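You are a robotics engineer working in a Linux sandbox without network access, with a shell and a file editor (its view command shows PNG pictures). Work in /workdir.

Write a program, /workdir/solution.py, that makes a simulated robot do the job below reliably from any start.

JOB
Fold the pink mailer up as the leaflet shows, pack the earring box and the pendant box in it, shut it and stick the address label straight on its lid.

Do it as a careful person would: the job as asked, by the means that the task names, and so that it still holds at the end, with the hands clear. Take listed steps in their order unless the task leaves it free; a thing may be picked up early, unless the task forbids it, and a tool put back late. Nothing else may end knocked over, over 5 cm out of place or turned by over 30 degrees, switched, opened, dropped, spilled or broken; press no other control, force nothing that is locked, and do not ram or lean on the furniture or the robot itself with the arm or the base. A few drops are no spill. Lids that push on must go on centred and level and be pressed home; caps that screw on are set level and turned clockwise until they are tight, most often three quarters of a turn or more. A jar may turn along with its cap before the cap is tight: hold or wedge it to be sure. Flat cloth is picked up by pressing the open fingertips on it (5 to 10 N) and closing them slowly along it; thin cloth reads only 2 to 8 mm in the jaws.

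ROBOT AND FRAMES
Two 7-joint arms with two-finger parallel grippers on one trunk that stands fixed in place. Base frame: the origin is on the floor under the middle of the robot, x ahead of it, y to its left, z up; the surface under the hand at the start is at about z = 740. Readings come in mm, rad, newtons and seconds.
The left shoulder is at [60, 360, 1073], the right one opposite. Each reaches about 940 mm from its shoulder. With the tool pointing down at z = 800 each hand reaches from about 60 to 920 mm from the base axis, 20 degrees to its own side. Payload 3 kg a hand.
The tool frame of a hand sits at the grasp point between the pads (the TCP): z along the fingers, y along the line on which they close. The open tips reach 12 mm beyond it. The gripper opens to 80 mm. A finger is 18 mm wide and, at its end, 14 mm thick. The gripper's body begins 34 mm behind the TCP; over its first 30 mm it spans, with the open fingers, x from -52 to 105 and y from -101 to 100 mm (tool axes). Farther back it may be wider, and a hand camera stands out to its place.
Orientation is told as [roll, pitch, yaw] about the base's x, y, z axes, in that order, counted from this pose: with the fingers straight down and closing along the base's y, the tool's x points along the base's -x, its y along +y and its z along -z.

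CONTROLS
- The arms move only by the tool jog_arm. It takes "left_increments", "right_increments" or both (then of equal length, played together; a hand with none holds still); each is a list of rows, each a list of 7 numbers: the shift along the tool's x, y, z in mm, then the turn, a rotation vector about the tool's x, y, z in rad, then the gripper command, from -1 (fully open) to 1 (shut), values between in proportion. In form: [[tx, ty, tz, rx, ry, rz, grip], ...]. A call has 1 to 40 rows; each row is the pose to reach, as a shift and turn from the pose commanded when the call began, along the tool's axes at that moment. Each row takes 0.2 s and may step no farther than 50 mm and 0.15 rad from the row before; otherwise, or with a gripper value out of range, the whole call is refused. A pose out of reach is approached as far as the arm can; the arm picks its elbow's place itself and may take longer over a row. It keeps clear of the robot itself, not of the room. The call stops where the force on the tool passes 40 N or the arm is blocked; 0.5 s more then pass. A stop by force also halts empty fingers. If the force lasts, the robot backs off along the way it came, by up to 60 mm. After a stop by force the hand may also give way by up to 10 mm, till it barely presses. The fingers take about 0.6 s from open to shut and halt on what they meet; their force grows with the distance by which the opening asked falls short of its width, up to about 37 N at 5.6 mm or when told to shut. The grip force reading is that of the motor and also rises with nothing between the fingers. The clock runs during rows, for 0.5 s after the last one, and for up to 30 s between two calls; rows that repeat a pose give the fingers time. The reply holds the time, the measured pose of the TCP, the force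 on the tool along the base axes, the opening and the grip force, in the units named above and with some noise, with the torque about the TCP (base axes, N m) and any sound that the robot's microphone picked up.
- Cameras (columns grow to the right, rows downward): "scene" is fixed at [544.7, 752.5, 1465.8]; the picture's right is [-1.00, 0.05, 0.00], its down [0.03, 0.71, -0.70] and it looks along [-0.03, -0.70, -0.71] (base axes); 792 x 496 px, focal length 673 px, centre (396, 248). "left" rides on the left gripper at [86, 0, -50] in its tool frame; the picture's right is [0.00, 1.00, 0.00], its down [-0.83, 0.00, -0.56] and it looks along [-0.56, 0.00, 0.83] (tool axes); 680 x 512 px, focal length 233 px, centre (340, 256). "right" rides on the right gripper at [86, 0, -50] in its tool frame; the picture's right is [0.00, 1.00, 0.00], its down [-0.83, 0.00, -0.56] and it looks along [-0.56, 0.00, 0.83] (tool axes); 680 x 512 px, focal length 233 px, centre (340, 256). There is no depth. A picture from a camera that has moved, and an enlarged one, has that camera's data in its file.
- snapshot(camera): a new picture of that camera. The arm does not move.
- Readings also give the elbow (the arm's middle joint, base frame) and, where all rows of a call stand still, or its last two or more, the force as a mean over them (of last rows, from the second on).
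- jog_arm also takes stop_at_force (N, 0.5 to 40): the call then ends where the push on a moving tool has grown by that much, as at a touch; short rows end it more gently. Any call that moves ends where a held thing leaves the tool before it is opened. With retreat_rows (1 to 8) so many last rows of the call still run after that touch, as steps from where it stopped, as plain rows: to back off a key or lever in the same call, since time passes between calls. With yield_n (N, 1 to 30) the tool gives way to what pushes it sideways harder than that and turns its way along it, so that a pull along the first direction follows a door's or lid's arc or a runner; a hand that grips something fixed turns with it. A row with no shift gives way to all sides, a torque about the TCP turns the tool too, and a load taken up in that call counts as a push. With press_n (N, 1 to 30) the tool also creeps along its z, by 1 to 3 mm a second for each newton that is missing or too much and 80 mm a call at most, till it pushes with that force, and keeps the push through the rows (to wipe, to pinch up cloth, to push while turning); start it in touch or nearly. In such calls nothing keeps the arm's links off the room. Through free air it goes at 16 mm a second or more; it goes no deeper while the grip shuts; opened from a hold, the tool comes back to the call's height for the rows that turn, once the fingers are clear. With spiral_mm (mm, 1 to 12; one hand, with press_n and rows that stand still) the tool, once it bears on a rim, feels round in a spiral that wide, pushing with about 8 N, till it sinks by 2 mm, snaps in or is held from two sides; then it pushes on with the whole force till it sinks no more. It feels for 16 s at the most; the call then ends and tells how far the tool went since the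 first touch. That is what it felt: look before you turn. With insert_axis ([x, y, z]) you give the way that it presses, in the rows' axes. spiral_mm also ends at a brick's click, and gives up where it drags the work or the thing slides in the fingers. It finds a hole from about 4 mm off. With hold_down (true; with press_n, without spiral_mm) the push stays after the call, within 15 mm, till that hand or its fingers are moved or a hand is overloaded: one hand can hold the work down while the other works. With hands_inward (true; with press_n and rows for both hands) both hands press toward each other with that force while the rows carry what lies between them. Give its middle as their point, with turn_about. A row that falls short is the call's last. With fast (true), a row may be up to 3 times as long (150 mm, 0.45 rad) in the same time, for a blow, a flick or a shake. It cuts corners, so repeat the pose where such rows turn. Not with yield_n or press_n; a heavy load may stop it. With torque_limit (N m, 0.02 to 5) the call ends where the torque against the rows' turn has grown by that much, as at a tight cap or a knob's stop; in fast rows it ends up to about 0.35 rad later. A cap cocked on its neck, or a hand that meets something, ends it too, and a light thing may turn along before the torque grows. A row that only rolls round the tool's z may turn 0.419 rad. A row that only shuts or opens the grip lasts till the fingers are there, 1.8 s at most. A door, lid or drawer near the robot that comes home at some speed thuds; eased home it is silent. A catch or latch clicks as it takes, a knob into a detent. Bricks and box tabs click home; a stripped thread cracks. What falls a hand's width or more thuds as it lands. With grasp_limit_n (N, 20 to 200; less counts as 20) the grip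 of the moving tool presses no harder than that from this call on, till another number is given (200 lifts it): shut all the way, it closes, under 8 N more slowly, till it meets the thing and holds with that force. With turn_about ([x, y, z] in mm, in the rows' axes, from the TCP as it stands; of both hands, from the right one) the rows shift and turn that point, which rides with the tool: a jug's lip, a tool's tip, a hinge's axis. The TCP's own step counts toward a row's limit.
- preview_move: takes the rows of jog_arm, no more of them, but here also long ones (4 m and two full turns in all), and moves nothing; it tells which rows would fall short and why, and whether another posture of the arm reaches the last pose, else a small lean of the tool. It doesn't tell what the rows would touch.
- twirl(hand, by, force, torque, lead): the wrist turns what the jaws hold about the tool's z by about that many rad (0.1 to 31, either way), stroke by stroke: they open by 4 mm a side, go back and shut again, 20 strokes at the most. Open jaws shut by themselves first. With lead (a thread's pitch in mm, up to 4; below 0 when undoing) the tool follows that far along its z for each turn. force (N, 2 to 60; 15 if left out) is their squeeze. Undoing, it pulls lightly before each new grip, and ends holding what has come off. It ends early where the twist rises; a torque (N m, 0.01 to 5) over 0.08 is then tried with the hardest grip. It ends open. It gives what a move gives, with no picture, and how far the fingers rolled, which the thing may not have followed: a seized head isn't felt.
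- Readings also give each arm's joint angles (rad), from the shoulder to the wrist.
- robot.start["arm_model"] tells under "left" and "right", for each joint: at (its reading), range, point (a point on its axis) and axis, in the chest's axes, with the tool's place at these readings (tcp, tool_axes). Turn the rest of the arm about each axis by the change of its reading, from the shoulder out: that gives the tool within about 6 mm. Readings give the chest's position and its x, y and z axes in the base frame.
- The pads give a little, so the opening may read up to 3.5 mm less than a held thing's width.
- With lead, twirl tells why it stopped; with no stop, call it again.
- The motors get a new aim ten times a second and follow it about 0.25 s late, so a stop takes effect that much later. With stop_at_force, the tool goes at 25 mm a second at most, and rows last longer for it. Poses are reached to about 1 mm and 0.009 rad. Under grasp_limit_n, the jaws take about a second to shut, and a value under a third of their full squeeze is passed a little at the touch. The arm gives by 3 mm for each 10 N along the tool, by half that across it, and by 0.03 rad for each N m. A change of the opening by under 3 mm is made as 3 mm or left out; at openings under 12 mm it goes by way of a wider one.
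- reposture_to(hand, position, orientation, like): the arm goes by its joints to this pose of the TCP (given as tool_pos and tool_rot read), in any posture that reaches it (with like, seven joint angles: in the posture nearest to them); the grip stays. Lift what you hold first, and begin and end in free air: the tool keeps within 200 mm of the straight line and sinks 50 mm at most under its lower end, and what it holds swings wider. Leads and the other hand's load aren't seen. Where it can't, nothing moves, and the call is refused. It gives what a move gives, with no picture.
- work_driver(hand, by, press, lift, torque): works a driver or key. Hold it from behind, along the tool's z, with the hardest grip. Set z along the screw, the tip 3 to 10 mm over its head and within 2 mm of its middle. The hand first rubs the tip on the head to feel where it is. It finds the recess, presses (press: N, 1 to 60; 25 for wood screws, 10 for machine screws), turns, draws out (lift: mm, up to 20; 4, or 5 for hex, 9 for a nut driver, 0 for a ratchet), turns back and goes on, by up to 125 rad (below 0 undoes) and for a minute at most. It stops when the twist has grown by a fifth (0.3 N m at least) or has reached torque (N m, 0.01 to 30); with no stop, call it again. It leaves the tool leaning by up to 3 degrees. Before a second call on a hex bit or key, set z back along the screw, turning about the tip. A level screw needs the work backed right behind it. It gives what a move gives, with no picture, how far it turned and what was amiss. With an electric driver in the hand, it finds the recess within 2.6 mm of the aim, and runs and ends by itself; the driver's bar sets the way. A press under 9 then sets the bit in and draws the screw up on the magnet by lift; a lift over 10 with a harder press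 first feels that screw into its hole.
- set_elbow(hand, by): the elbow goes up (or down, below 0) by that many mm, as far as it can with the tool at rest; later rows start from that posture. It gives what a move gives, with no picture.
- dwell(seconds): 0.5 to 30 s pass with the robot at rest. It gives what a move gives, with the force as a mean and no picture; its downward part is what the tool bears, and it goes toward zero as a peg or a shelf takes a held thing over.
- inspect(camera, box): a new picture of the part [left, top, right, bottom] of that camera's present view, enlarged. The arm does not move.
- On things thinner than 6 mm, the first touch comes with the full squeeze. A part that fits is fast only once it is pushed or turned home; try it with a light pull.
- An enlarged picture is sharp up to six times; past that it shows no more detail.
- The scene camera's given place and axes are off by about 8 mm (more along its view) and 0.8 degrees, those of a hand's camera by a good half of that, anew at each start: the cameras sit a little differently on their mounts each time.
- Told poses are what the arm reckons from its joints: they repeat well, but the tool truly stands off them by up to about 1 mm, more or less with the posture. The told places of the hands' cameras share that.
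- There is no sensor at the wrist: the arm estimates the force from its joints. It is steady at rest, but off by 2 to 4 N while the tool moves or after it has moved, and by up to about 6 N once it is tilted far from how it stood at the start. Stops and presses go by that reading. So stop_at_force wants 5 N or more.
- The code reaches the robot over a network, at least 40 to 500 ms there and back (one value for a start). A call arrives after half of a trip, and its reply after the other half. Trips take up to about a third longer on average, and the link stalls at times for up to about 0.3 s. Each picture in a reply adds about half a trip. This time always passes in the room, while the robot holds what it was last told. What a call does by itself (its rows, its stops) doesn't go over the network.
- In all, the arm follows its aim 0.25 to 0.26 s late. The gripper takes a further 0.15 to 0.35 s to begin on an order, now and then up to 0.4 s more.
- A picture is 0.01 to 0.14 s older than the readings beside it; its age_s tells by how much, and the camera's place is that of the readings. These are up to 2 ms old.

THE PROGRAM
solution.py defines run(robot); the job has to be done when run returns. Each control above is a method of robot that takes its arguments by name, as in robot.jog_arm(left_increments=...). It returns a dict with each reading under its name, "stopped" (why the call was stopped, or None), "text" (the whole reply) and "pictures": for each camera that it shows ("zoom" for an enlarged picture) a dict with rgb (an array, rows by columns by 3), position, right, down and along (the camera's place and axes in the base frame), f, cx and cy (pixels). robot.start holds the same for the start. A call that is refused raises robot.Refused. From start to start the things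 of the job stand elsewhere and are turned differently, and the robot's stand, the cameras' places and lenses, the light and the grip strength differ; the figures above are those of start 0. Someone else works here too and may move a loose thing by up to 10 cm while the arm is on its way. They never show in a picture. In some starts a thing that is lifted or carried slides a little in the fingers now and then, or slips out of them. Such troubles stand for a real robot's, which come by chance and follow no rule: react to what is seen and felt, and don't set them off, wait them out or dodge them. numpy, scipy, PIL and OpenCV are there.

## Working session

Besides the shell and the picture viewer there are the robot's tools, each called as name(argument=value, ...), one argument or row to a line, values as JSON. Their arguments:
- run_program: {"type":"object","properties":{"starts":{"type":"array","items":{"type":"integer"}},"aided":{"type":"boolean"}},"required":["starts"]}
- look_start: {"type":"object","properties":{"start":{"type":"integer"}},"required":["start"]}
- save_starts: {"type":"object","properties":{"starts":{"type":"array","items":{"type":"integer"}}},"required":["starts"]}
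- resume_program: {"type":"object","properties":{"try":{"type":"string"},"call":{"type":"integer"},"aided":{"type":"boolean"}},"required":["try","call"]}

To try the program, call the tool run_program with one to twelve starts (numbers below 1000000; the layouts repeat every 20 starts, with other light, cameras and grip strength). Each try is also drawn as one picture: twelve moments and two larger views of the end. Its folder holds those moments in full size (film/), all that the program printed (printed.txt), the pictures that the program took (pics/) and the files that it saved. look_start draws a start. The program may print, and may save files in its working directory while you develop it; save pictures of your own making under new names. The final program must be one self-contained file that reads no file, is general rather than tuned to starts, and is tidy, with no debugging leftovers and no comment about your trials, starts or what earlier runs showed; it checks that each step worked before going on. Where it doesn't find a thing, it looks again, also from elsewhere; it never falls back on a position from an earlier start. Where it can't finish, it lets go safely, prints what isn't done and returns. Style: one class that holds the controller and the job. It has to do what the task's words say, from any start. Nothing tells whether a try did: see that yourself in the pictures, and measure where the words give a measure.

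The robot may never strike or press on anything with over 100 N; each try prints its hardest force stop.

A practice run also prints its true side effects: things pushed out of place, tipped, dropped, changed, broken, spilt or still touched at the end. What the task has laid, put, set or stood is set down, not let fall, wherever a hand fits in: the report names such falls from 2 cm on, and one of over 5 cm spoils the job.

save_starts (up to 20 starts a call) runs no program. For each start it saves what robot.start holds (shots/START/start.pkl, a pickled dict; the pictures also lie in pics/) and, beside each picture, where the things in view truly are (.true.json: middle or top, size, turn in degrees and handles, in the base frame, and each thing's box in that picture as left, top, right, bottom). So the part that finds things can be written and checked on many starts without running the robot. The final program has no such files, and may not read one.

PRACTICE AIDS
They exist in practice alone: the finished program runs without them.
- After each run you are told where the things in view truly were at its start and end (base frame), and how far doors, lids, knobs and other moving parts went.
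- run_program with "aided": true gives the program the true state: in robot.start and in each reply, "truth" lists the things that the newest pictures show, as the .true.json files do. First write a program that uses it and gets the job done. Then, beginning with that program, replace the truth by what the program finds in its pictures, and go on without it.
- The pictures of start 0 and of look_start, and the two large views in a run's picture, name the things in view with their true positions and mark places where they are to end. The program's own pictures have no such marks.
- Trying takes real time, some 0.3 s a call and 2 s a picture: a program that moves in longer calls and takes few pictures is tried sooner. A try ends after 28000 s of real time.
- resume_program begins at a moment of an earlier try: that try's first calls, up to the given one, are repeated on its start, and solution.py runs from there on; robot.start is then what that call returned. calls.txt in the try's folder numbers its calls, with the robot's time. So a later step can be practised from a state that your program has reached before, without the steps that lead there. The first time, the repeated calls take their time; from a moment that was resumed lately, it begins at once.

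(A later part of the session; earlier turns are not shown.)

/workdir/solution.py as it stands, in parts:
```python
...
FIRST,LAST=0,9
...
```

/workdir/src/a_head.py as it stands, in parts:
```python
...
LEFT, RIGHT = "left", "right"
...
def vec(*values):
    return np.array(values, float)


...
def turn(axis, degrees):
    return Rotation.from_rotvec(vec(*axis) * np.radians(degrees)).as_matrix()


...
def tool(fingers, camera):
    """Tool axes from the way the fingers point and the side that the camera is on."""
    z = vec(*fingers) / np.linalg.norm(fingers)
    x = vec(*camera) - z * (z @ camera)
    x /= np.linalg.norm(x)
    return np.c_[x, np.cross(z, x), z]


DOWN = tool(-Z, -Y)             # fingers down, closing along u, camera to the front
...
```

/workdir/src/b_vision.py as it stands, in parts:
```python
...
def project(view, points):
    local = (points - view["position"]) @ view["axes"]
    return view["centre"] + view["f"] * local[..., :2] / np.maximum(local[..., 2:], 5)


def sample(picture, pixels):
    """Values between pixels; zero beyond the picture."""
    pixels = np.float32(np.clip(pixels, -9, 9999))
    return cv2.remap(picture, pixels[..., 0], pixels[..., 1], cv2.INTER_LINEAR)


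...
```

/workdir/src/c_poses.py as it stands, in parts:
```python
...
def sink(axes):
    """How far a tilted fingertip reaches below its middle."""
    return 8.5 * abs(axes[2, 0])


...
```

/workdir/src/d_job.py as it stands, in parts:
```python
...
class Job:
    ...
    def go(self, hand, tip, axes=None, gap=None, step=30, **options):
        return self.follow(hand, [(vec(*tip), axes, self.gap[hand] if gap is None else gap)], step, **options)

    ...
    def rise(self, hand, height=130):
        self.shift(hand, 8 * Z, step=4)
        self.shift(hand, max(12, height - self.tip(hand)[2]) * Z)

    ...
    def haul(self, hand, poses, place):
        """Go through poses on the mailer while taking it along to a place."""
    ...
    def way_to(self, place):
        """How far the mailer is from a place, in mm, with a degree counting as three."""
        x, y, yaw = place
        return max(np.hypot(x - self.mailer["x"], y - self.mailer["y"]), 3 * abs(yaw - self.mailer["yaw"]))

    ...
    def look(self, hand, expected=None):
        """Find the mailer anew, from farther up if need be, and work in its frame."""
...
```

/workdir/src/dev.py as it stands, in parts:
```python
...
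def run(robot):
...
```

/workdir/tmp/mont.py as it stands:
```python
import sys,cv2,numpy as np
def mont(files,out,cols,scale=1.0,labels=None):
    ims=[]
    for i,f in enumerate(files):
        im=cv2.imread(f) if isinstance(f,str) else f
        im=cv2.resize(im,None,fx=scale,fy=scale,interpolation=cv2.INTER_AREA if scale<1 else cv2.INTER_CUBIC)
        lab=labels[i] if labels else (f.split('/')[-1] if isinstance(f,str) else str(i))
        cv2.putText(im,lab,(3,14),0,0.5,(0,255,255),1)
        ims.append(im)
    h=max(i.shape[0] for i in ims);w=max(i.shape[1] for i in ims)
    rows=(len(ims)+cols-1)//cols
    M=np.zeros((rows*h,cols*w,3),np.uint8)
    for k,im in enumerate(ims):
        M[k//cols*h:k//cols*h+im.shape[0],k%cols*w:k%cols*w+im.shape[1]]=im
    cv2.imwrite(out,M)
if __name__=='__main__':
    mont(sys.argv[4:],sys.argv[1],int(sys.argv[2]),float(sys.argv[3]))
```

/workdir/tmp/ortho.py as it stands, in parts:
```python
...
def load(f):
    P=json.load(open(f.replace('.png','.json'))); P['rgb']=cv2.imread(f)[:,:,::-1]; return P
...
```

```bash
                (90, 90, 70), (90, 110, 60), (90, 130, 45), (90, 150, 30)]
        self.curl_wall(-1)
        self.roll_wall(-1, keys, -12, 6)
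        self.wait(6)
        self.follow(LEFT, roll_path(-1, keys[:2:-1], -12, 6))
        self.rise(LEFT, 170)
        self.rise(RIGHT)
        self.go(LEFT, (-200, -40, 160), DOWN)
        self.look(LEFT, {"left outer wall": 50, "left wall top": 34, "left inner wall": 50})

    def squeeze_wall(self, side, v):
        """Straddle a rolled wall and squeeze its foot until the tabs click."""
        hand, clicks = HAND[side], self.clicks
        self.go(hand, (side * 78.7, v, 28.5), DOWN, gap=15, step=2)
        self.go(hand, (side * 79, v, 17), step=1.5)
        self.grip(hand, 0)
        self.grip(hand, 30)
        self.rise(hand, 150)
        if self.clicks == clicks:
            raise Trouble("the tabs do not click")
        self.mailer.update({part(side, name): 90 for name in ("outer wall", "wall top", "inner wall")})

    def lock_left_wall(self):
        """Raise the back wall by its right ear, and hold it while the left wall is rolled over both ears."""
        self.go(LEFT, (-260, -40, 180))
        self.go(RIGHT, (130, 120, 130), DOWN, gap=30)
        self.look(RIGHT)
        ear = self.mailer["right back ear"]
        self.follow(RIGHT, [back_ear_pinch(0, ear, 60)])
        self.follow(RIGHT, [back_ear_pinch(0, ear)], step=12)
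        self.grip(RIGHT, 0)
        poses = [back_ear_pinch(a, np.interp(a, [30, 72], [ear, 48])) for a in [*span(2, 45, 2.05), *span(47, 90, 2.7)]]
        self.haul(RIGHT, poses[:22], self.RAISE_PLACE)
        self.follow(RIGHT, poses[22:])
        self.go(LEFT, (-160, -10, 140), gap=80)
        self.look(LEFT, {"back wall": 90, "right back ear": 48})
        self.require("back wall", 80)
        tip, axes, _ = wall_push(-1, 50, 54, 80, 24, out=10)
        self.follow(LEFT, [(tip + (-20, 0, 70), axes), (tip + (-3, 0, 10), axes)])
        self.go(LEFT, tip, step=4)
        keys = [(54, 80, 24), (54, 52, 24), (46, 48, 19), (36, 44, 10), (30, 34, 4), (27, 22, 0)]
        self.follow(LEFT, [wall_push(-1, a, *keys[0]) for a in span(48, 90, 3)])
        self.follow(LEFT, [wall_push(-1, 90, *key) for first, last in zip(keys, keys[1:])
                           for key in np.linspace(first, last, 6)[1:]])
        self.squeeze_wall(-1, -8)
        self.grip(RIGHT, 30)
        self.follow(RIGHT, [back_ear_pinch(90, 48, 60)], step=10)
        self.go(RIGHT, (190, -20, 150), DOWN, gap=80)
        self.look(RIGHT, {"right back ear": 65})

    def hold_left_wall(self):
        self.go(LEFT, (-79.7, -38, 100), turn(X, 15) @ DOWN, gap=30)
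        self.go(LEFT, (-79.7, -46, 68))
        self.go(LEFT, (-79.7, -38, 38), step=8)
        self.grip(LEFT, 0)
        self.go(LEFT, (-79.7, -38, 35.5), step=1)

    def carry(self, place, roll=0):
        """Slide the mailer to a place by its left wall."""
        axes = turn(X, 15) @ DOWN
        self.haul(LEFT, [(vec(-79.7, -38, 38), axes)] * int(self.way_to(place) / 5 + 2), place)
        self.go(LEFT, (-79.7, -38, 35.5), turn(Y, roll) @ axes, step=1)

    def refold_back_ear(self):
        self.hold_left_wall()
        self.look(RIGHT)
        now = self.mailer["right back ear"]
        tip, axes, gap = back_ear_push(now, 6)
        self.follow(RIGHT, [(tip + (25, -20, 50), axes, gap), (tip + (20, 0, 0), axes)])
        self.go(RIGHT, tip, step=5)
        self.follow(RIGHT, [back_ear_push(a) for a in span(now + 5, 145, 5)])
        self.wait(6)
        self.follow(RIGHT, [back_ear_push(a) for a in span(145, 65, 10)])
        self.shift(RIGHT, vec(30, -10, 60))
        self.go(RIGHT, (190, -20, 150), DOWN)
        self.look(RIGHT, {"right back ear": 86})

    def lock_right_wall(self):
        self.go(RIGHT, (260, -40, 150), DOWN)
        self.carry(self.ROLL_PLACE, roll=1)
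        self.go(RIGHT, (200, 0, 130), DOWN, gap=0)
        self.look(RIGHT)
        self.curl_wall(1)
        self.roll_wall(1, [(0, 28, 50), (20, 35, 60), (45, 45, 70), (70, 55, 70), (90, 65, 70), (90, 90, 70),
                           (90, 110, 60), (90, 130, 45), (90, 150, 30), (90, 165, 20)], -5, 0)
        self.squeeze_wall(1, -5)
        self.mailer.update({part(side, name): 90 for side in HAND for name in ("front ear", "back ear")})

    def set_square(self):
        self.go(RIGHT, (280, -40, 200), DOWN)
        self.carry(self.PACK_PLACE)
        self.grip(LEFT, 30)
        self.rise(LEFT, 130)
        self.go(LEFT, (-120, -70, 130), DOWN, gap=80)
        self.look(LEFT, {"front wall": 90, "back wall": 90, "lid": 0})

    # ---- packing

    def pack(self, box, u):
        width = box["width"]
        guess = dict(x=550, y=300, z=TABLE + BOARD_HEIGHT + box["half"], yaw=FACING)
        self.close_in(LEFT, box, guess, [(-320, 520, 200), (-300, 620, 260), (-400, 480, 260)],
                      [(vec(0, -4, 100), DOWN, width + 22)])
        self.go(LEFT, (0, -4, 40))
        self.go(LEFT, (0, -4, 18), step=8)
        self.grip(LEFT, 0, grasp_limit_n=20)
        if abs(self.reading["left_finger_gap"] - width) > 5:
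            raise Trouble(f"the {box['name']} is not between the fingers")
        self.go(LEFT, (0, -4, 30), step=4)
        self.go(LEFT, (0, -4, 90))
        self.view(LEFT)
        self.work_on(self.mailer)
        self.follow(LEFT, [(vec(-200, -40, 90), DOWN), (vec(u, -30, 90), DOWN)])
        self.view(LEFT)
        self.go(LEFT, (u, 0, 85), step=10)
        self.go(LEFT, (u, 0, 35), step=10)
        self.go(LEFT, (u, 0, 22), step=3)
        self.grip(LEFT, width + 3, grasp_limit_n=200)
        self.go(LEFT, (u, 0, 110), step=15)
        self.go(LEFT, (u - 20, -46, 130), gap=80)
        self.look(LEFT)
        self.go(LEFT, (-260, -50, 150))

    # ---- shutting

    def fold_wing(self, side):
        hand = HAND[side]
        tip, axes, gap = wing_push(side, 0)
        self.follow(hand, [(tip + (side * 50, 20, 65), axes, gap), (tip + 12 * Y, axes)])
        self.go(hand, tip, step=3)
        self.follow(hand, [wing_push(side, a) for a in span(5, 161, 5)])
        self.wait(6)
        self.follow(hand, [wing_push(side, a) for a in span(150, 80, 10)])
        self.shift(hand, vec(side * 80, 0, 60))
        self.look(hand, {part(side, "lid wing"): 92})

    def fold_tuck_and_wing(self):
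        self.go(LEFT, (-260, 0, 230))
        self.follow(LEFT, [(*lid_corner_pinch(70), 30)])
        self.look(LEFT)
        self.follow(LEFT, [lid_corner_pinch()], step=10)
        self.grip(LEFT, 0)
        tip, axes, gap = tuck_push(0)
        self.follow(RIGHT, [(vec(260, 60, 260), axes, gap), (tip + (0, 15, 50), axes), (tip + 12 * Y, axes)])
        self.go(RIGHT, tip, step=3)
        self.follow(RIGHT, [tuck_push(a) for a in span(4, 116, 4)])
        self.wait(6)
        self.follow(RIGHT, [tuck_push(a) for a in span(110, 50, 8)])
        self.go(RIGHT, (200, 60, 260))
        self.look(RIGHT, {"tuck flap": 64})
        self.fold_wing(1)

    def fold_left_wing(self):
        tuck = self.mailer["tuck flap"] - 4
        self.follow(RIGHT, [(vec(200, -30, 260), tool(-Z, X), 40), tuck_pinch(tuck, 60)])
        self.follow(RIGHT, [tuck_pinch(tuck)], step=10)
        self.grip(RIGHT, 0)
        self.shift(RIGHT, -3 * Z, step=1)
        self.grip(LEFT, 30)
        self.follow(LEFT, [lid_corner_pinch(70)], step=15)
        self.fold_wing(-1)
        self.shift(RIGHT, 3 * Z, step=1)
        self.grip(RIGHT, 40)
        self.follow(RIGHT, [tuck_pinch(tuck, 50)], step=10)

    def shut_lid(self):
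        self.go(LEFT, (-230, -10, 200), turn(Y, -20) @ tool(-Z, -X), gap=80)
        self.go(RIGHT, (0, 0, 260), tool(-Z, X))
        self.look(LEFT, {"tuck flap": 62})
        tuck = self.mailer["tuck flap"]
        tip, axes, gap = lid_straddle(0, tuck - 15, 0)
        self.follow(RIGHT, [(tip + 40 * Z, axes, gap), (tip, axes)], step=20)
        self.follow(RIGHT, [lid_straddle(np.interp(a, [60, 80], [0, 6]), a, 0) for a in span(tuck - 12, 90, 3.3)]
                    + [lid_straddle(6, a, lean) for a, lean in np.linspace((90, 0), (115, -27), 10)[1:]]
                    + [lid_straddle(lid, 115, lid - 33) for lid in span(8, 68, 2)])
        self.follow(RIGHT, [lid_straddle(lid, 115, lean, True) for lid, lean in np.linspace((68, 35), (72, 0), 10)]
                    + [lid_straddle(lid, 115, 0, True) for lid in span(72, 91, 1.5)])
        self.wait(3)
        self.rise(RIGHT, 90)
        self.go(RIGHT, (0, -35, 90), gap=0)
        self.go(RIGHT, (0, -35, 67), step=8)
        self.go(RIGHT, (0, -35, 57), step=1)
        self.rise(RIGHT, 200)
        self.park(1)
        self.mailer.update({"tuck flap": 92, "left lid wing": 92, "right lid wing": 92})
        self.go(LEFT, (-170, -20, 110))
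        self.look(LEFT, {"lid": 90})
        self.require("lid", 86)
        self.go(LEFT, (-200, 0, 250), DOWN)

    # ---- the label

    def stick_label(self):
        guess = dict(x=520, y=-300, z=TABLE + FEEDER_HEIGHT, yaw=FACING)
        self.close_in(RIGHT, LABEL, guess, [(320, 520, 240), (300, 620, 280), (400, 480, 280)],
                      [(vec(0, 30, 170), DOWN, 80)])
        pinch = vec(-8, -27, 82)
        outside = pinch + 70 * LABEL_AWAY
        self.follow(RIGHT, [(outside + 60 * Z, LABEL_AXES, 40), (outside - 8 * Z, LABEL_AXES)])
        self.view(RIGHT)
        self.go(RIGHT, pinch, step=8)
        self.grip(RIGHT, 0)
        self.view(RIGHT)
        self.shift(RIGHT, vec(0, 8, 56), step=2)
        self.shift(RIGHT, 30 * Z, step=5)
        self.view(RIGHT)
        self.work_on(self.mailer)
        self.go(LEFT, (-190, 70, 110), DOWN)
        self.look(LEFT)
        self.go(RIGHT, (13, -7, 170), LABEL_AXES, step=20)
        self.go(RIGHT, (13, -7, 135), step=10)
        self.view(RIGHT)
        self.view(LEFT)
        self.go(RIGHT, (13, -7, 112), step=3)
        self.follow(RIGHT, [(vec(13, v, z), None) for v, z in ((-15, 102), (-20.5, 93), (-24, 85), (-25.5, 79.5))], step=2)
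        axes = turn(X, -26) @ tool(-Z, Y)
        self.follow(LEFT, [(vec(-150, 130, 170), axes, 0), (vec(21, 60, 130), axes), (vec(21, 23, 74), axes)])
        self.go(LEFT, (21, 23, 62.5), step=1.5)
        self.follow(RIGHT, [(self.tip(RIGHT) + (0, 3.2, 3.8), None, 16)] * 3)
        self.shift(RIGHT, vec(-8, -28, 0), step=1.5)
        self.shift(RIGHT, vec(-10, -20, 15), step=5)
        self.go(RIGHT, (0, -120, 200))
        self.go(LEFT, (21, 23, 80), step=5)
        self.go(LEFT, (-100, 100, 170))
        self.go(RIGHT, (150, -60, 240))
        self.park(1)

    def press_label(self):
        for v in (12, -4, -18, -31):
            self.go(LEFT, (21, v, 80), tool(-Z, Y))
            self.go(LEFT, (21, v, 66), step=5)
            self.go(LEFT, (21, v, 58), step=1.5)
            self.go(LEFT, (21, v, 80), step=8)
        self.go(LEFT, (21, -40, 180), gap=80)
        self.look(LEFT)
        self.park(-1)


def run(robot):
    Job(robot).run()
E
cat > src/dev.py <<'E'


# ================= dev wrapper (not part of the final program)
import pickle, sys, traceback, inspect as _insp
np.set_printoptions(suppress=True,precision=1,linewidth=250)
_LOG=open('log.txt','w')
def _p(*a): _LOG.write(' '.join(map(str,a))+'\n'); _LOG.flush()
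_print=print
def print(*a): _p('PRINT',*a); _print(*a)
_ab=lambda k:''.join(w[0] for w in k.split())
_RG=[[-2.86,2.86],[-1.73,1.73],[-2.86,2.86],[0.1,3.04],[-2.86,2.86],[-0.576,3.12],[-3.65,2.08]]
class _Robot:
    def __init__(s,r): s.r=r; s.n=0; s.start=r.start; s.Refused=r.Refused; s.th={}; s.pic=None; s.fresh={}
    def __getattr__(s,k):
        def f(**kw):
            o=getattr(s.r,k)(**kw); s.n+=1
            t=o.get('truth') or []
            if isinstance(t,dict): t=t['things']
            if k in('snapshot','inspect'): s.fresh={x['name']:x for x in t}; s.pic=list(o['pictures'].values())[0]
            s.th.update({x['name']:x for x in t})
            return o
        return f
class Dev(Job):
    KEEP=('aim','gap','mounts','backgrounds','mailer','doubt','clicks','origin','axes')
    def steps(s):
        S=Job.steps(s); return S[FIRST:LAST]
    def attempt(s,name,step,arguments):
        i=[x[0] for x in Job.steps(s)].index(name)
        s.states[i]=(s.robot.n,pickle.dumps({k:v for k,v in s.__dict__.items() if k not in('robot','reading','states','track','seen','stage')}).hex()); pickle.dump(s.states,open('states.pkl','wb'))
        s.stage=i; _p(f'=== {i} {name} #{s.robot.n} t={s.reading["time_s"]:.0f}')
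        ok=Job.attempt(s,name,step,arguments); pickle.dump(s.track,open('track.pkl','wb'))
        if ok and i+1==LAST:
            s.states[i+1]=(s.robot.n,pickle.dumps({k:v for k,v in s.__dict__.items() if k not in('robot','reading','states','track','seen','stage')}).hex()); pickle.dump(s.states,open('states.pkl','wb'))
        if not ok:
            for c in('left','right','scene'): s.robot.snapshot(camera=c)
        return ok
    def line(s): return ','.join(f'{f.function}:{f.lineno}' for f in _insp.stack(0)[2:] if f.function not in('go','shift','grip','rise','follow','measure','look','view','find'))  .split(',attempt')[0]
    def follow(s,hand,poses,step=30,**kw):
        a=s.aim[hand]; fr=(s.origin,s.axes)
        try: return Job.follow(s,hand,poses,step,**kw)
        finally:
            o=s.reading; g=LEFT if hand==RIGHT else RIGHT; f=lambda k:(vec(*o[k+'_force'])@s.axes).round().astype(int)
            s.track.append((s.stage,hand,a,[(s.origin+s.axes@p[0],None if p[1] is None else s.axes@p[1],*p[2:]) for p in poses],s.gap[hand],s.aim[g],s.gap[g],o[hand+'_joint angles'],fr))
            m=[min(q-a,c-q) for q,(a,c) in zip(o[hand+'_joint angles'],_RG)]
            _p(f" m#{s.robot.n} {s.line()} {hand[0]}{s.tip(hand)} e{s.give(hand)} F{f(hand)} g{o[hand+'_finger_gap']:.1f} oF{f(g)} q{np.argmin(m)+1}:{min(m):.2f}",o['stopped'] or '',*[l for l in o['text'].split('\n') if 'heard' in l or 'short' in l])
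    def view(s,hand):
        v=Job.view(s,hand); v['n']=s.robot.n
        s.seen[s.robot.n]=dict(view={k:x for k,x in v.items() if k not in('log','free')},hands={h:(s.measured(h),s.reading[h+'_finger_gap']) for h in s.aim},truth=s.robot.fresh,mailer=dict(s.mailer),where=s.line())
        s.seen[s.robot.n]['jpg']=cv2.imencode('.png',s.robot.pic['rgb'])[1]
        pickle.dump(s.seen.pop(s.robot.n),open(f'view{s.robot.n:04d}.pkl','wb'))
        return v
    def measure(s,views,expected,*a,**k):
        st,d,sh=r=Job.measure(s,views,expected,*a,**k); T=s.robot.fresh; t=T.get('pink mailer')
        pickle.dump((expected,r),open(f'fit{s.robot.n:04d}.pkl','wb'))
        tr=lambda k:('%.0f'%T['pink mailer '+k]['now'] if 'pink mailer '+k in T else '?')
        _p(f" L#{s.robot.n} {s.line()} {views[-1]['camera'][0]} sh{sh:.2f} ({st['x']:.1f},{st['y']:.1f},{st['yaw']:.1f})±{max(d['x'],d['y']):.1f}",(f"err{vec(st['x'],st['y'],st['yaw'])-(*t['centre'][:2],t['yaw'])} tilt{t['tilt']}" if t else ''),
           *[f"{_ab(k)}{'*' if k in expected else ''}={st[k]:.0f}±{d.get(k,0):.0f}/{tr(k)}" for k in MAILER['panels'] if k in st and (k in expected or tr(k)!='?' and abs(st[k]-float(tr(k)))>3)])
        return r
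    def find(s,hand,thing,guess,reach):
        st=Job.find(s,hand,thing,guess,reach); t=s.robot.fresh.get(thing['name'].replace('label','address label'))
        _p(f" F#{s.robot.n} {s.line()} {thing['name']}",st and vec(st['x'],st['y'],st['yaw']),'err',st and t and vec(st['x'],st['y'],st['yaw'])-(*t['centre'][:2],t['yaw']))
        return st
def run(robot):
    r=_Robot(robot); j=Dev(r); j.states={}; j.track=[]; j.seen={}
    if RESUME: r.n=RESUME[0]; j.__dict__.update(pickle.loads(bytes.fromhex(RESUME[1])))
    try: j.run()
    except Exception: _p(traceback.format_exc())
    _p('mounts',j.mounts,'t=%.0f'%j.reading['time_s'])
E
cat > mk2 <<'E'
#!/usr/bin/env python3
"""./mk2 final | ./mk2 [LAST] | ./mk2 RUN_START FIRST [LAST]"""
import sys,pickle,glob
src=''.join(open(f).read() for f in sorted(glob.glob('src/[a-d]_*.py'))); a=sys.argv[1:]
if a!=['final']:
    r,first,last=None,0,99
    if len(a)==1: last=int(a[0])
    elif a:
        run,st=a[0].split('_'); d=f'runs/{int(run):03d}_start{st}'; first=int(a[1]); r=pickle.load(open(d+'/states.pkl','rb'))[first]; print('resume',d[5:],'call',r[0])
        if len(a)>2: last=int(a[2])
    src+=f'\nRESUME={r!r}\nFIRST,LAST={first},{last}\n'+open('src/dev.py').read()
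compile(src,'s','exec'); open('solution.py','w').write(src)
E
chmod +x mk2; cat > lv <<'E'
#!/bin/bash
# ./lv RUN_START [pattern]  : stage, look and trouble lines (or lines matching the pattern)
r=${1%_*}; s=${1#*_}; f=$(printf "/workdir/runs/%03d_start%s/log.txt" $((10#$r)) $s)
if [ -z "$2" ]; then grep -vE '^ m#' $f; grep -E '^ m#.*(heard|short|stop)' $f; else grep -E "$2" $f; fi | sed -e 's/  */ /g' -e 's/\[ /[/g' | cut -c1-${3:-200}
E
chmod +x lv; ./mk2 9; python -m pyflakes solution.py 2>&1 | head
```

```text
python3.13: No module named pyflakes
```

run_program(
  starts=[0],
  aided=true,
)

```text
start 0: the program ran to its end; ended at 65 s after 35 calls; force stops 1, the hardest at 40 N; side effects: none; picture: runs/057_start0/film.png
truly, at the start (base frame, mm): pink mailer middle [499.0, -15.0, 741.0], turned -111.0 degrees; earring box middle [484.0, 326.0, 760.0], turned -101.0 degrees; pink mailer inside top [503.0, -16.0, 743.0], turned -111.0 degrees; pendant box middle [592.0, 306.0, 760.0], turned -101.0 degrees; address label middle [504.0, -295.0, 815.0], turned -115.0 degrees; order board middle [543.0, 315.0, 745.0], turned -101.0 degrees; label feeder middle [543.0, -313.0, 777.0], turned -115.0 degrees; pink mailer right inner wall middle [436.0, -185.0, 741.0], turned to 0.0 degrees (shut 90.0, open 0.0); pink mailer right wall top middle [447.0, -153.0, 741.0], turned to 0.0 degrees (shut 90.0, open 0.0); pink mailer right outer wall middle [459.0, -122.0, 741.0], turned to -0.0 degrees (shut 90.0, open 0.0); pink mailer right back ear middle [541.0, -141.0, 741.0], turned to 0.0 degrees (shut 90.0, open 0.0); pink mailer left inner wall middle [563.0, 155.0, 741.0], turned to 0.0 degrees (shut 90.0, open 0.0); pink mailer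 right front ear middle [385.0, -83.0, 741.0], turned to -0.0 degrees (shut 90.0, open 0.0); pink mailer right lid wing middle [623.0, -162.0, 741.0], turned to 0.0 degrees (shut 90.0, open 0.0); pink mailer left wall top middle [551.0, 124.0, 741.0], turned to 0.0 degrees (shut 90.0, open 0.0); pink mailer back wall middle [579.0, -45.0, 741.0], turned to -0.0 degrees (shut 90.0, open 0.0)
truly, at the end (base frame, mm): pink mailer middle [418.0, -3.0, 742.0], turned -99.0 degrees; earring box middle [484.0, 326.0, 760.0], turned -101.0 degrees; pink mailer inside top [422.0, -4.0, 743.0], turned -99.0 degrees; pendant box middle [592.0, 306.0, 760.0], turned -101.0 degrees; address label middle [504.0, -295.0, 815.0], turned -115.0 degrees; pink mailer back wall middle [502.0, -16.0, 742.0], turned to -0.0 degrees (shut 90.0, open 0.0); pink mailer front wall middle [335.0, 10.0, 742.0], turned to 0.0 degrees (shut 90.0, open 0.0); pink mailer right outer wall middle [401.0, -116.0, 742.0], turned to 0.0 degrees (shut 90.0, open 0.0); pink mailer left outer wall middle [435.0, 110.0, 742.0], turned to 0.0 degrees (shut 90.0, open 0.0); pink mailer right back ear middle [485.0, -118.0, 742.0], turned to 0.0 degrees (shut 90.0, open 0.0); pink mailer left back ear middle [516.0, 87.0, 742.0], turned to 0.0 degrees (shut 90.0, open 0.0); pink mailer right front ear middle [320.0, -93.0, 742.0], turned to 0.0 degrees (shut 90.0, open 0.0); pink mailer left front ear middle [352.0, 112.0, 742.0], turned to 0.0 degrees (shut 90.0, open 0.0); pink mailer right wall top middle [396.0, -149.0, 742.0], turned to -0.0 degrees (shut 90.0, open 0.0); pink mailer left wall top middle [441.0, 143.0, 742.0], turned to 0.0 degrees (shut 90.0, open 0.0); pink mailer lid middle [584.0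, -29.0, 741.0], turned to 0.0 degrees (shut 90.0, open 0.0)
truly, parts that move: pink mailer right inner wall turns from 90 (shut) to 0 (open) degrees: 0 at the start, 0 to 0 on the way, 0 at the end; pink mailer right wall top turns from 90 (shut) to 0 (open) degrees: 0 at the start, 0 to 0 on the way, -0 at the end; pink mailer right outer wall turns from 90 (shut) to 0 (open) degrees: -0 at the start, -0 to -0 on the way, 0 at the end; pink mailer right back ear turns from 90 (shut) to 0 (open) degrees: 0 at the start, 0 to 0 on the way, 0 at the end; pink mailer left inner wall turns from 90 (shut) to 0 (open) degrees: 0 at the start, 0 to 0 on the way, 0 at the end; pink mailer right front ear turns from 90 (shut) to 0 (open) degrees: -0 at the start, -0 to -0 on the way, 0 at the end; pink mailer right lid wing turns from 90 (shut) to 0 (open) degrees: 0 at the start, 0 to 0 on the way, 0 at the end; pink mailer left wall top turns from 90 (shut) to 0 (open) degrees: 0 at the start, 0 to 0 on the way, 0 at the end
Could not draw the mailer near: the right hand was stopped: stopped in row 33 (right hand): the force on the tool passed its limit at 40 N (the readings are from after the stop); the commanded pose is now the measured one
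Not done: draw the mailer near; fold the front wall up; fold the right front ear in; fold the right back ear in; fold the left front ear in; fold the left back ear in; crease the left wall; raise the back wall and lock the left wall
```

```bash
cd /workdir && ./lv 57_0 '.' 220 | tail -12; ls runs/057_start0/film
```

```text
 m#20 survey:702 r[130. 560. 230.] e[-0.9 -0.3 -0.1] F[0 0 2] g80.1 oF[-2 -2 2] q4:0.87 
 m#23 survey:702 r[-40. 520. 230.] e[0.4 -0.3 0.5] F[1 1 1] g80.1 oF[-2 -2 2] q7:0.38 
 m#26 park:612,survey:704 r[330. 480. 260.] e[-0.4 0.2 -0.6] F[0 0 1] g80.1 oF[-1 -1 1] q4:0.48 
=== 1 draw the mailer near #26 t=46
 m#27 draw_near:744 r[0. 20. 110.] e[0.8 0.3 0.7] F[-1 1 1] g80.1 oF[-1 -1 2] q4:0.89 
 L#29 draw_near:745 r sh0.89 (498.7,-15.8,-110.7)±0.2 err[-0.3 -0.8 0.3] tilt0
 m#30 hold_down:618,draw_near:749 r[-0. 20. 7.] e[0.3 0.1 0.1] F[0 2 2] g80.1 oF[-1 -2 2] q4:0.93 
 m#31 hold_down:619,draw_near:749 r[-0. 20. -1.5] e[-0.2 0.3 4.7] F[1 -1 11] g80.1 oF[-1 -2 2] q4:0.93 
 m#32 haul:629,draw_near:750 r[18.2 -71.5 3.4] e[0. 0. 0.] F[0 0 1] g80.1 oF[-1 -1 2] q4:0.72 stopped in row 33 (right hand): the force on the tool passed its limit at 40 N (the readings are from after the stop); the com
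PRINT Could not draw the mailer near: the right hand was stopped: stopped in row 33 (right hand): the force on the tool passed its limit at 40 N (the readings are from after the stop); the commanded pose is now the measu
PRINT Not done: draw the mailer near; fold the front wall up; fold the right front ear in; fold the right back ear in; fold the left front ear in; fold the left back ear in; crease the left wall; raise the back wall and 
mounts {'left': array([1.6, 1.5, -1.4, -0. , 0.4, 0.5]), 'right': array([2.9, -1.3, -0.1, -0.2, -0.5, 0.4])} t=64
00_0s.png
01_7s.png
02_12s.png
03_19s.png
04_24s.png
05_30s.png
06_41s.png
07_46s.png
08_52s.png
09_64s.png
10_65s.png
11_65s.png
```

```bash
cd /workdir && python tmp/mont.py tmp/m.png 2 1 runs/057_start0/film/08_52s.png runs/057_start0/film/09_64s.png $(ls runs/057_start0/pics/*.png | tail -3 | head -2); cat runs/057_start0/calls.txt | tail -6 | cut -c1-250
```

```text
30 54.2 s jog_arm
31 56.2 s jog_arm
32 64.0 s jog_arm
33 64.3 s snapshot
34 64.7 s snapshot
35 65.1 s snapshot
```

View /workdir/tmp/m.png

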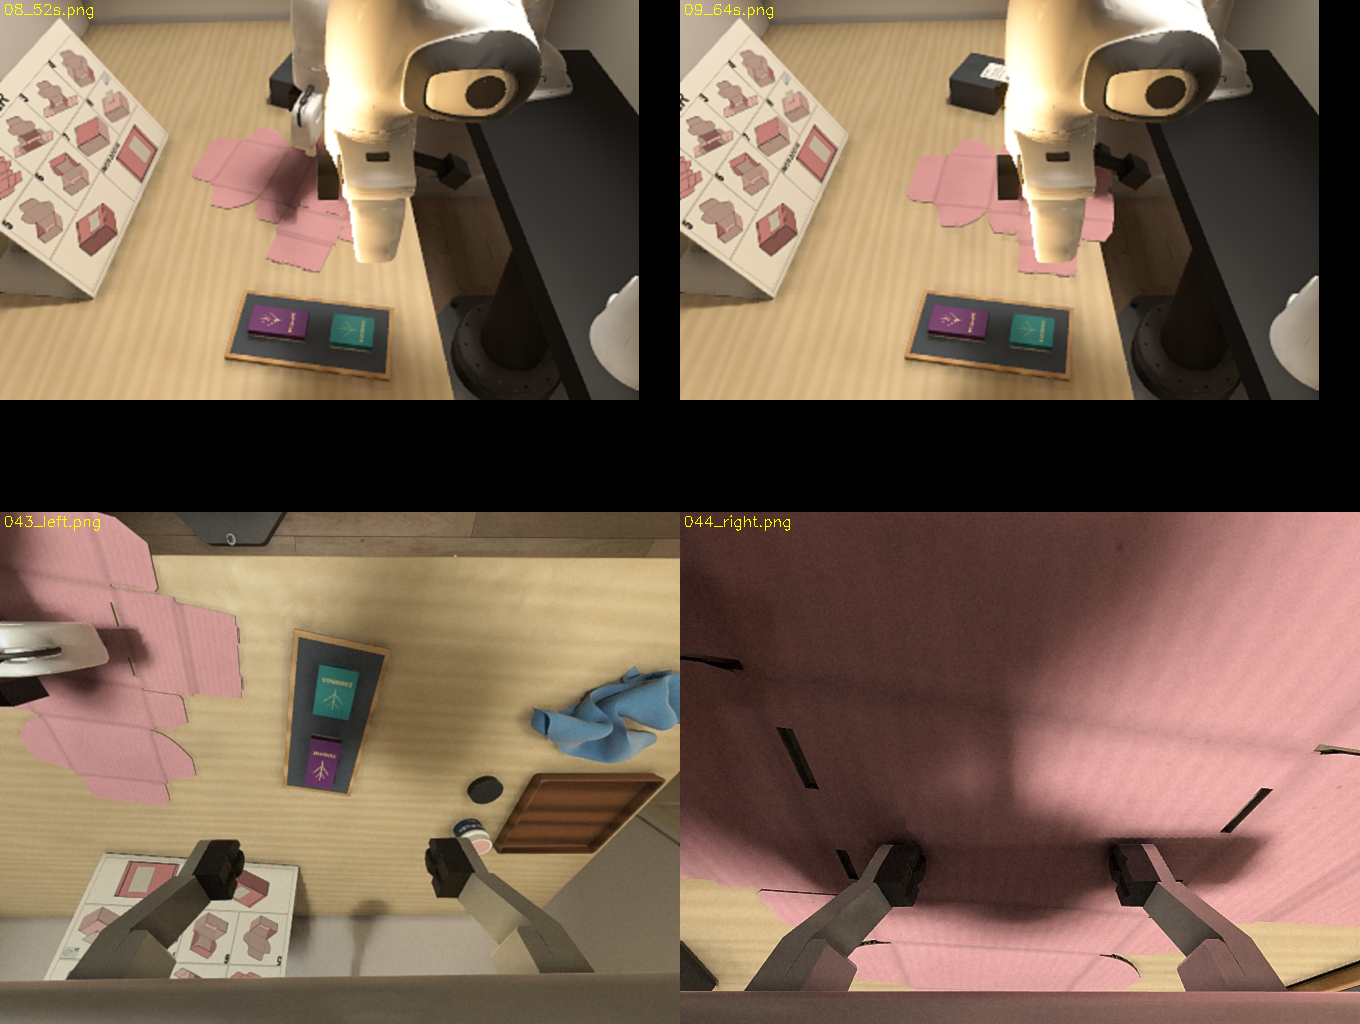

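```bash
cd /workdir && python - <<'E'
s=open('src/dev.py').read()
s=s.replace("    try: j.run()\n","    try: exp(j) if 'exp' in globals() else j.run()\n").replace("j.seen={}\n","j.seen={}; j.stage=FIRST\n")
open('src/dev.py','w').write(s)
s=open('mk2').read()
s=s.replace("if a!=['final']:","X=''\nif a[:1]==['x']: a=a[1:]; X=open('/tmp/x.py').read()\nif a!=['final']:").replace("open('src/dev.py').read()","open('src/dev.py').read()+X")
open('mk2','w').write(s)
E
cat > /tmp/x.py <<'E'
def exp(s):
    def drag(u,v,axes,z,place,tag):
        s.go(RIGHT,(u,v,110),axes,gap=80); s.look(RIGHT); a=vec(*(s.mailer[k] for k in('x','y','yaw'))); z+=sink(axes)
        s.go(RIGHT,(u,v,8)); s.go(RIGHT,(u,v,z),step=1.5); stop=''
        try: s.haul(RIGHT,[(vec(u,v,z),axes)]*int(s.way_to(place)/3+1),place)
        except Trouble as t: stop=str(t)[28:110]
        s.rise(RIGHT,110); s.look(RIGHT); b=vec(*(s.mailer[k] for k in('x','y','yaw')))
        print('DRAG',tag,'from',a,'want',place-a,'got',b-a,stop)
    A=tool(-Z,X); lean=turn(X,-6)@DOWN
    drag(-147,0,A,-1,(480,-10,-90),'walltop')
    drag(-147,0,A,-1,(480,-10,-110),'walltop')
    drag(-147,0,A,-1,(480,-10,-90),'walltop')
    for k in range(2):
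        drag(0,20,DOWN,-1.5,(430,-10,-92),'flat, on table'); drag(0,20,DOWN,-1.5,(510,-10,-98),'flat, on table')
    for k in range(3):
        drag(0,20,DOWN,-1.5,(385,-10,-97),'flat, edge'); drag(0,20,DOWN,-1.5,(440,-10,-99),'flat, edge')
    for k in range(2):
        drag(0,20,lean,-1.5,(385,-10,-97),'lean, edge'); drag(0,20,lean,-1.5,(440,-10,-99),'lean, edge')
E
./mk2 x 57_0 1
```

```text
resume 057_start0 call 26
```

resume_program(
  try="057_start0",
  call=26,
  aided=true,
)

```text
start 0: the program ran to its end; ended at 314 s after 170 calls; force stops 2, the hardest at 40 N; side effects: none; picture: runs/058_start0/film.png
truly, at the start (base frame, mm): pink mailer middle [499.0, -15.0, 741.0], turned -111.0 degrees; earring box middle [484.0, 326.0, 760.0], turned -101.0 degrees; pink mailer inside top [503.0, -16.0, 743.0], turned -111.0 degrees; pendant box middle [592.0, 306.0, 760.0], turned -101.0 degrees; address label middle [504.0, -295.0, 815.0], turned -115.0 degrees; order board middle [543.0, 315.0, 745.0], turned -101.0 degrees; label feeder middle [543.0, -313.0, 777.0], turned -115.0 degrees; pink mailer right inner wall middle [436.0, -185.0, 741.0], turned to 0.0 degrees (shut 90.0, open 0.0); pink mailer right wall top middle [447.0, -153.0, 741.0], turned to 0.0 degrees (shut 90.0, open 0.0); pink mailer right outer wall middle [459.0, -122.0, 741.0], turned to -0.0 degrees (shut 90.0, open 0.0); pink mailer right back ear middle [541.0, -141.0, 741.0], turned to 0.0 degrees (shut 90.0, open 0.0); pink mailer left inner wall middle [563.0, 155.0, 741.0], turned to 0.0 degrees (shut 90.0, open 0.0); pink mailer right front ear middle [385.0, -83.0, 741.0], turned to -0.0 degrees (shut 90.0, open 0.0); pink mailer right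 lid wing middle [623.0, -162.0, 741.0], turned to 0.0 degrees (shut 90.0, open 0.0); pink mailer left wall top middle [551.0, 124.0, 741.0], turned to 0.0 degrees (shut 90.0, open 0.0); pink mailer back wall middle [579.0, -45.0, 741.0], turned to -0.0 degrees (shut 90.0, open 0.0)
truly, at the end (base frame, mm): pink mailer middle [438.0, -8.0, 742.0], turned -99.0 degrees; earring box middle [484.0, 326.0, 760.0], turned -101.0 degrees; pink mailer inside top [442.0, -9.0, 743.0], turned -99.0 degrees; pendant box middle [592.0, 306.0, 760.0], turned -101.0 degrees; address label middle [504.0, -295.0, 815.0], turned -115.0 degrees; pink mailer back wall middle [522.0, -21.0, 742.0], turned to -0.0 degrees (shut 90.0, open 0.0); pink mailer front wall middle [355.0, 5.0, 742.0], turned to 0.0 degrees (shut 90.0, open 0.0); pink mailer right outer wall middle [421.0, -121.0, 742.0], turned to 0.0 degrees (shut 90.0, open 0.0); pink mailer left outer wall middle [455.0, 105.0, 742.0], turned to 0.0 degrees (shut 90.0, open 0.0); pink mailer right back ear middle [505.0, -123.0, 742.0], turned to 0.0 degrees (shut 90.0, open 0.0); pink mailer left back ear middle [536.0, 82.0, 742.0], turned to 0.0 degrees (shut 90.0, open 0.0); pink mailer lid middle [604.0, -33.0, 742.0], turned to 0.0 degrees (shut 90.0, open 0.0); pink mailer right front ear middle [340.0, -98.0, 742.0], turned to 0.0 degrees (shut 90.0, open 0.0); pink mailer left front ear middle [372.0, 107.0, 742.0], turned to 0.0 degrees (shut 90.0, open 0.0); pink mailer right wall top middle [416.0, -154.0, 742.0], turned to -0.0 degrees (shut 90.0, open 0.0); pink mailer left wall top middle [460.0, 138.0, 742.0], turned to 0.0 degrees (shut 90.0, open 0.0)
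truly, parts that move: pink mailer right inner wall turns from 90 (shut) to 0 (open) degrees: 0 at the start, 0 to 0 on the way, 0 at the end; pink mailer right wall top turns from 90 (shut) to 0 (open) degrees: 0 at the start, 0 to 0 on the way, -0 at the end; pink mailer right outer wall turns from 90 (shut) to 0 (open) degrees: -0 at the start, -0 to -0 on the way, 0 at the end; pink mailer right back ear turns from 90 (shut) to 0 (open) degrees: 0 at the start, 0 to 0 on the way, 0 at the end; pink mailer left inner wall turns from 90 (shut) to 0 (open) degrees: 0 at the start, 0 to 0 on the way, 0 at the end; pink mailer right front ear turns from 90 (shut) to 0 (open) degrees: -0 at the start, -0 to -0 on the way, 0 at the end; pink mailer right lid wing turns from 90 (shut) to 0 (open) degrees: 0 at the start, 0 to 0 on the way, 0 at the end; pink mailer left wall top turns from 90 (shut) to 0 (open) degrees: 0 at the start, 0 to 0.1 on the way, 0 at the end
DRAG walltop from [ 498.7  -16.1 -110.8] want [-18.7   6.1  20.8] got [-13.9   6.4  17.2] 
DRAG walltop from [484.7  -9.9 -93.6] want [ -4.7  -0.1 -16.4] got [ -2.8   1.1 -13.4] 
DRAG walltop from [ 481.8   -8.6 -107. ] want [-1.8 -1.4 17. ] got [-2.  -1.5 14. ] 
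DRAG flat, on table from [479.5  -9.6 -93. ] want [-49.5  -0.4   1. ] got [-43.5   0.6   0.6] 
DRAG flat, on table from [436.3  -9.  -92.5] want [73.7 -1.  -5.5] got [60.9  0.6 -4.2] 
DRAG flat, on table from [497.4  -8.7 -96.6] want [-67.4  -1.3   4.6] got [-59.4   0.8   3.1] 
DRAG flat, on table from [437.6  -7.9 -93.6] want [72.4 -2.1 -4.4] got [61.1 -1.6 -3.6] 
DRAG flat, edge from [498.6  -9.4 -97.1] want [-113.6   -0.6    0.1] got [-101.7    3.8    0.1] 
DRAG flat, edge from [396.9  -5.8 -97. ] want [43.1 -4.2 -2. ] got [0.3 0.1 0. ] stopped in row 2 (right hand): the force on the tool passed its limit at 40 N (the
DRAG flat, edge from [397.2  -5.8 -97. ] want [-12.2  -4.2  -0. ] got [-10.   -2.6   0.1] 
DRAG flat, edge from [386.8  -8.4 -96.8] want [53.2 -1.6 -2.2] got [ 0.2  0.2 -0. ] stopped in row 2 (right hand): the force on the tool passed its limit at 40 N (the
DRAG flat, edge from [387.   -8.3 -96.8] want [-2.  -1.7 -0.2] got [-1.3 -0.9  0.1] 
DRAG flat, edge from [385.9  -9.1 -96.8] want [54.1 -0.9 -2.2] got [46.7 -1.6 -1.6] 
DRAG lean, edge from [432.5 -10.8 -98.4] want [-47.5   0.8   1.4] got [-41.7   2.5   0.9] 
DRAG lean, edge from [390.9  -8.2 -97.5] want [49.1 -1.8 -1.5] got [46.2 -1.  -1.7] 
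DRAG lean, edge from [437.   -9.1 -99.2] want [-52.   -0.9   2.2] got [-46.5   1.3   1.7] 
DRAG lean, edge from [390.7  -7.4 -97.4] want [49.3 -2.6 -1.6] got [46.9 -1.6 -1.4]
```

```bash
cd /workdir && cat > /tmp/k.py <<'E'
import pickle,json,time
exec(open('src/a_head.py').read()+open('src/b_vision.py').read())
np.set_printoptions(suppress=True,precision=1,linewidth=200)
L={}
for s in range(20):
    d=pickle.load(open(f'shots/{s}/start.pkl','rb')); th={}
    for c in('left','right','scene'): th.update({x['name']:x for x in json.load(open(f'shots/{s}/pics/000_{c}.true.json'))['things']})
    L[s]={n:(*th[n]['centre'],th[n]['yaw']) for n in('pink mailer','label feeder','address label','order board','earring box','pendant box')}
    m=L[s]['pink mailer']; p=vec(*m[:3])+turn(Z,m[3])@vec(-150,-54,0)
    pic=d['pictures']['left']; v=dict(position=vec(*pic['position']),axes=np.c_[pic['right'],pic['down'],pic['along']],f=pic['f'],centre=vec(340,256)-.5); E=[]
    for y in(200,450):
        P=np.stack(np.meshgrid(np.arange(300,400.),np.arange(y-20,y+20.),[740]),-1)[:,:,0]; l=sample(np.log(np.float32(pic['rgb'])+8).mean(2),project(v,P)).mean(0); E.append(302+np.argmax(l[4:]-l[:-4]))
    f=L[s]['label feeder']; C=[vec(*f[:2],0)+turn(Z,f[3])@vec(a,b,0) for a in(-60,60) for b in(-59,59)]
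    b=L[s]['order board']; B=[vec(*b[:2],0)+turn(Z,b[3])@vec(-a,c,0) for a in(-60,) for c in(-120,120)]
    print(s,m[0],m[1],m[3],'walltop corner x %.0f'%p[0],'edge',E,'feeder near',C[0][:2].round(),C[1][:2].round(),'board',B[0][:2].round(),B[1][:2].round())
pickle.dump(L,open('tmp/layouts.pkl','wb'))
E
./k | sed 's/np.int64//g'
```

```text
0 499.0 -15.0 -111.0 walltop corner x 502 edge [(332), (330)] feeder near [ 515. -234.] [ 622. -284.] board [414. 279.] [649. 233.]
1 489.0 -33.0 -53.0 walltop corner x 356 edge [(387), (388)] feeder near [ 522. -258.] [ 635. -294.] board [421. 227.] [661. 231.]
2 476.0 -40.0 -73.0 walltop corner x 381 edge [(329), (326)] feeder near [ 506. -282.] [ 613. -232.] board [422. 281.] [659. 248.]
3 493.0 -17.0 -85.0 walltop corner x 426 edge [(314), (314)] feeder near [ 487. -264.] [ 591. -208.] board [465. 244.] [694. 318.]
4 515.0 -1.0 -78.0 walltop corner x 431 edge [(388), (385)] feeder near [ 569. -247.] [ 678. -291.] board [435. 256.] [666. 194.]
5 474.0 -27.0 -89.0 walltop corner x 417 edge [(316), (315)] feeder near [ 522. -278.] [ 623. -217.] board [416. 251.] [653. 209.]
6 486.0 5.0 -65.0 walltop corner x 374 edge [(310), (310)] feeder near [ 460. -263.] [ 575. -241.] board [461. 228.] [680. 326.]
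7 491.0 -16.0 -67.0 walltop corner x 383 edge [(396), (394)] feeder near [ 505. -261.] [ 618. -228.] board [443. 236.] [683. 240.]
8 494.0 24.0 -63.0 walltop corner x 378 edge [(318), (316)] feeder near [ 540. -250.] [ 657. -238.] board [427. 319.] [650. 229.]
9 504.0 39.0 -77.0 walltop corner x 418 edge [(312), (310)] feeder near [ 456. -280.] [ 565. -236.] board [430. 272.] [670. 284.]
10 487.0 -14.0 -85.0 walltop corner x 420 edge [(331), (322)] feeder near [ 522. -231.] [ 637. -258.] board [459. 235.] [694. 285.]
11 511.0 27.0 -109.0 walltop corner x 509 edge [(351), (351)] feeder near [ 509. -290.] [ 623. -260.] board [413. 240.] [644. 302.]
12 473.0 -28.0 -69.0 walltop corner x 369 edge [(359), (359)] feeder near [ 518. -265.] [ 625. -215.] board [455. 322.] [674. 224.]
13 505.0 15.0 -96.0 walltop corner x 467 edge [(360), (360)] feeder near [ 460. -286.] [ 564. -229.] board [454. 300.] [691. 258.]
14 511.0 -32.0 -104.0 walltop corner x 495 edge [(302), (302)] feeder near [ 532. -245.] [ 649. -263.] board [423. 306.] [656. 252.]Traceback (most recent call last):
  File "/tmp/k.py", line 8, in <module>
    L[s]={n:(*th[n]['centre'],th[n]['yaw']) for n in('pink mailer','label feeder','address label','order board','earring box','pendant box')}
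              ~~^^^
KeyError: 'order board'
```

```bash
cd /workdir && cat > /tmp/k.py <<'E'
import pickle,json,time
exec(open('src/a_head.py').read()+open('src/b_vision.py').read())
np.set_printoptions(suppress=True,precision=1,linewidth=200)
L={}; ims=[]
for s in range(20):
    d=pickle.load(open(f'shots/{s}/start.pkl','rb')); th={}
    for c in('left','right','scene'): th.update({x['name']:x for x in json.load(open(f'shots/{s}/pics/000_{c}.true.json'))['things']})
    if 'order board' not in th: e=th['earring box']; th['order board']=dict(centre=vec(*e['centre'])+turn(Z,e['yaw'])@vec(0,60,-15),yaw=e['yaw'])
    if 'label feeder' not in th: e=th['address label']; th['label feeder']=dict(centre=vec(*e['centre'])+turn(Z,e['yaw'])@vec(0,43,-38),yaw=e['yaw'])
    L[s]={n:(*th[n]['centre'],th[n]['yaw']) for n in('pink mailer','label feeder','address label','order board','earring box','pendant box')}
    pic=d['pictures']['left']; v=dict(position=vec(*pic['position']),axes=np.c_[pic['right'],pic['down'],pic['along']],f=pic['f'],centre=vec(340,256)-.5)
    P=np.stack(np.meshgrid(np.arange(240,460.),np.arange(100,500.,4),[740]),-1)[:,:,0]; im=sample(pic['rgb'],project(v,P)); l=np.log(np.float32(im)+8).mean(2); g=np.median(l[:,4:]-l[:,:-4],0)
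    L[s]['edge']=242+int(np.argmax(g)); print(s,L[s]['edge'],'%.2f'%g.max(),end=' | '); im=im.copy(); im[:10,L[s]['edge']-240]=(255,0,0); ims.append(im)
pickle.dump(L,open('tmp/layouts.pkl','wb'))
cv2.imwrite('tmp/m.png',np.vstack([np.hstack(ims[i:i+5]) for i in range(0,20,5)])[...,::-1])
E
./k
```

```text
0 329 2.50 | 1 387 3.18 | 2 327 2.70 | 3 313 2.67 | 4 386 2.99 | 5 315 2.58 | 6 310 2.77 | 7 394 2.88 | 8 318 2.68 | 9 312 2.41 | 10 292 2.89 | 11 351 3.10 | 12 357 3.06 | 13 360 3.05 | 14 402 3.31 | 15 332 2.63 | 16 305 2.52 | 17 381 3.15 | 18 334 2.62 | 19 321 2.78 | 
```

View /workdir/tmp/m.png

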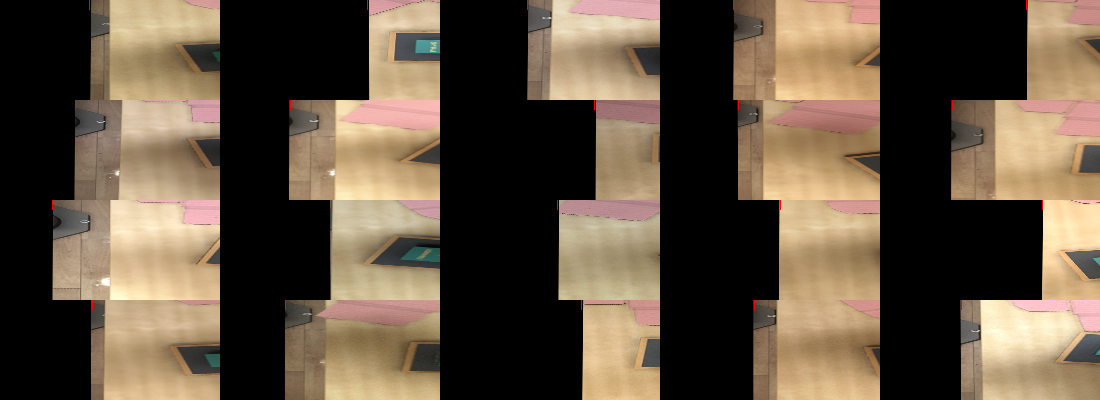

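```bash
cd /workdir && sed -i 's/g=np.median(l\[:,4:\]-l\[:,:-4\],0)/g=np.median((l[:,4:]-l[:,:-4])*(im.min(2)[:,:-4]>0)*(np.roll(im.min(2),2,1)[:,:-4]>0),0)/' /tmp/k.py && ./k
```

```text
0 350 0.46 | 1 437 0.01 | 2 350 0.37 | 3 355 0.37 | 4 396 0.02 | 5 360 0.34 | 6 355 0.35 | 7 405 0.02 | 8 343 0.35 | 9 355 0.44 | 10 350 0.29 | 11 354 0.03 | 12 395 0.02 | 13 397 0.02 | 14 445 0.01 | 15 344 0.42 | 16 346 0.26 | 17 390 0.02 | 18 357 0.33 | 19 341 0.38 | 
```

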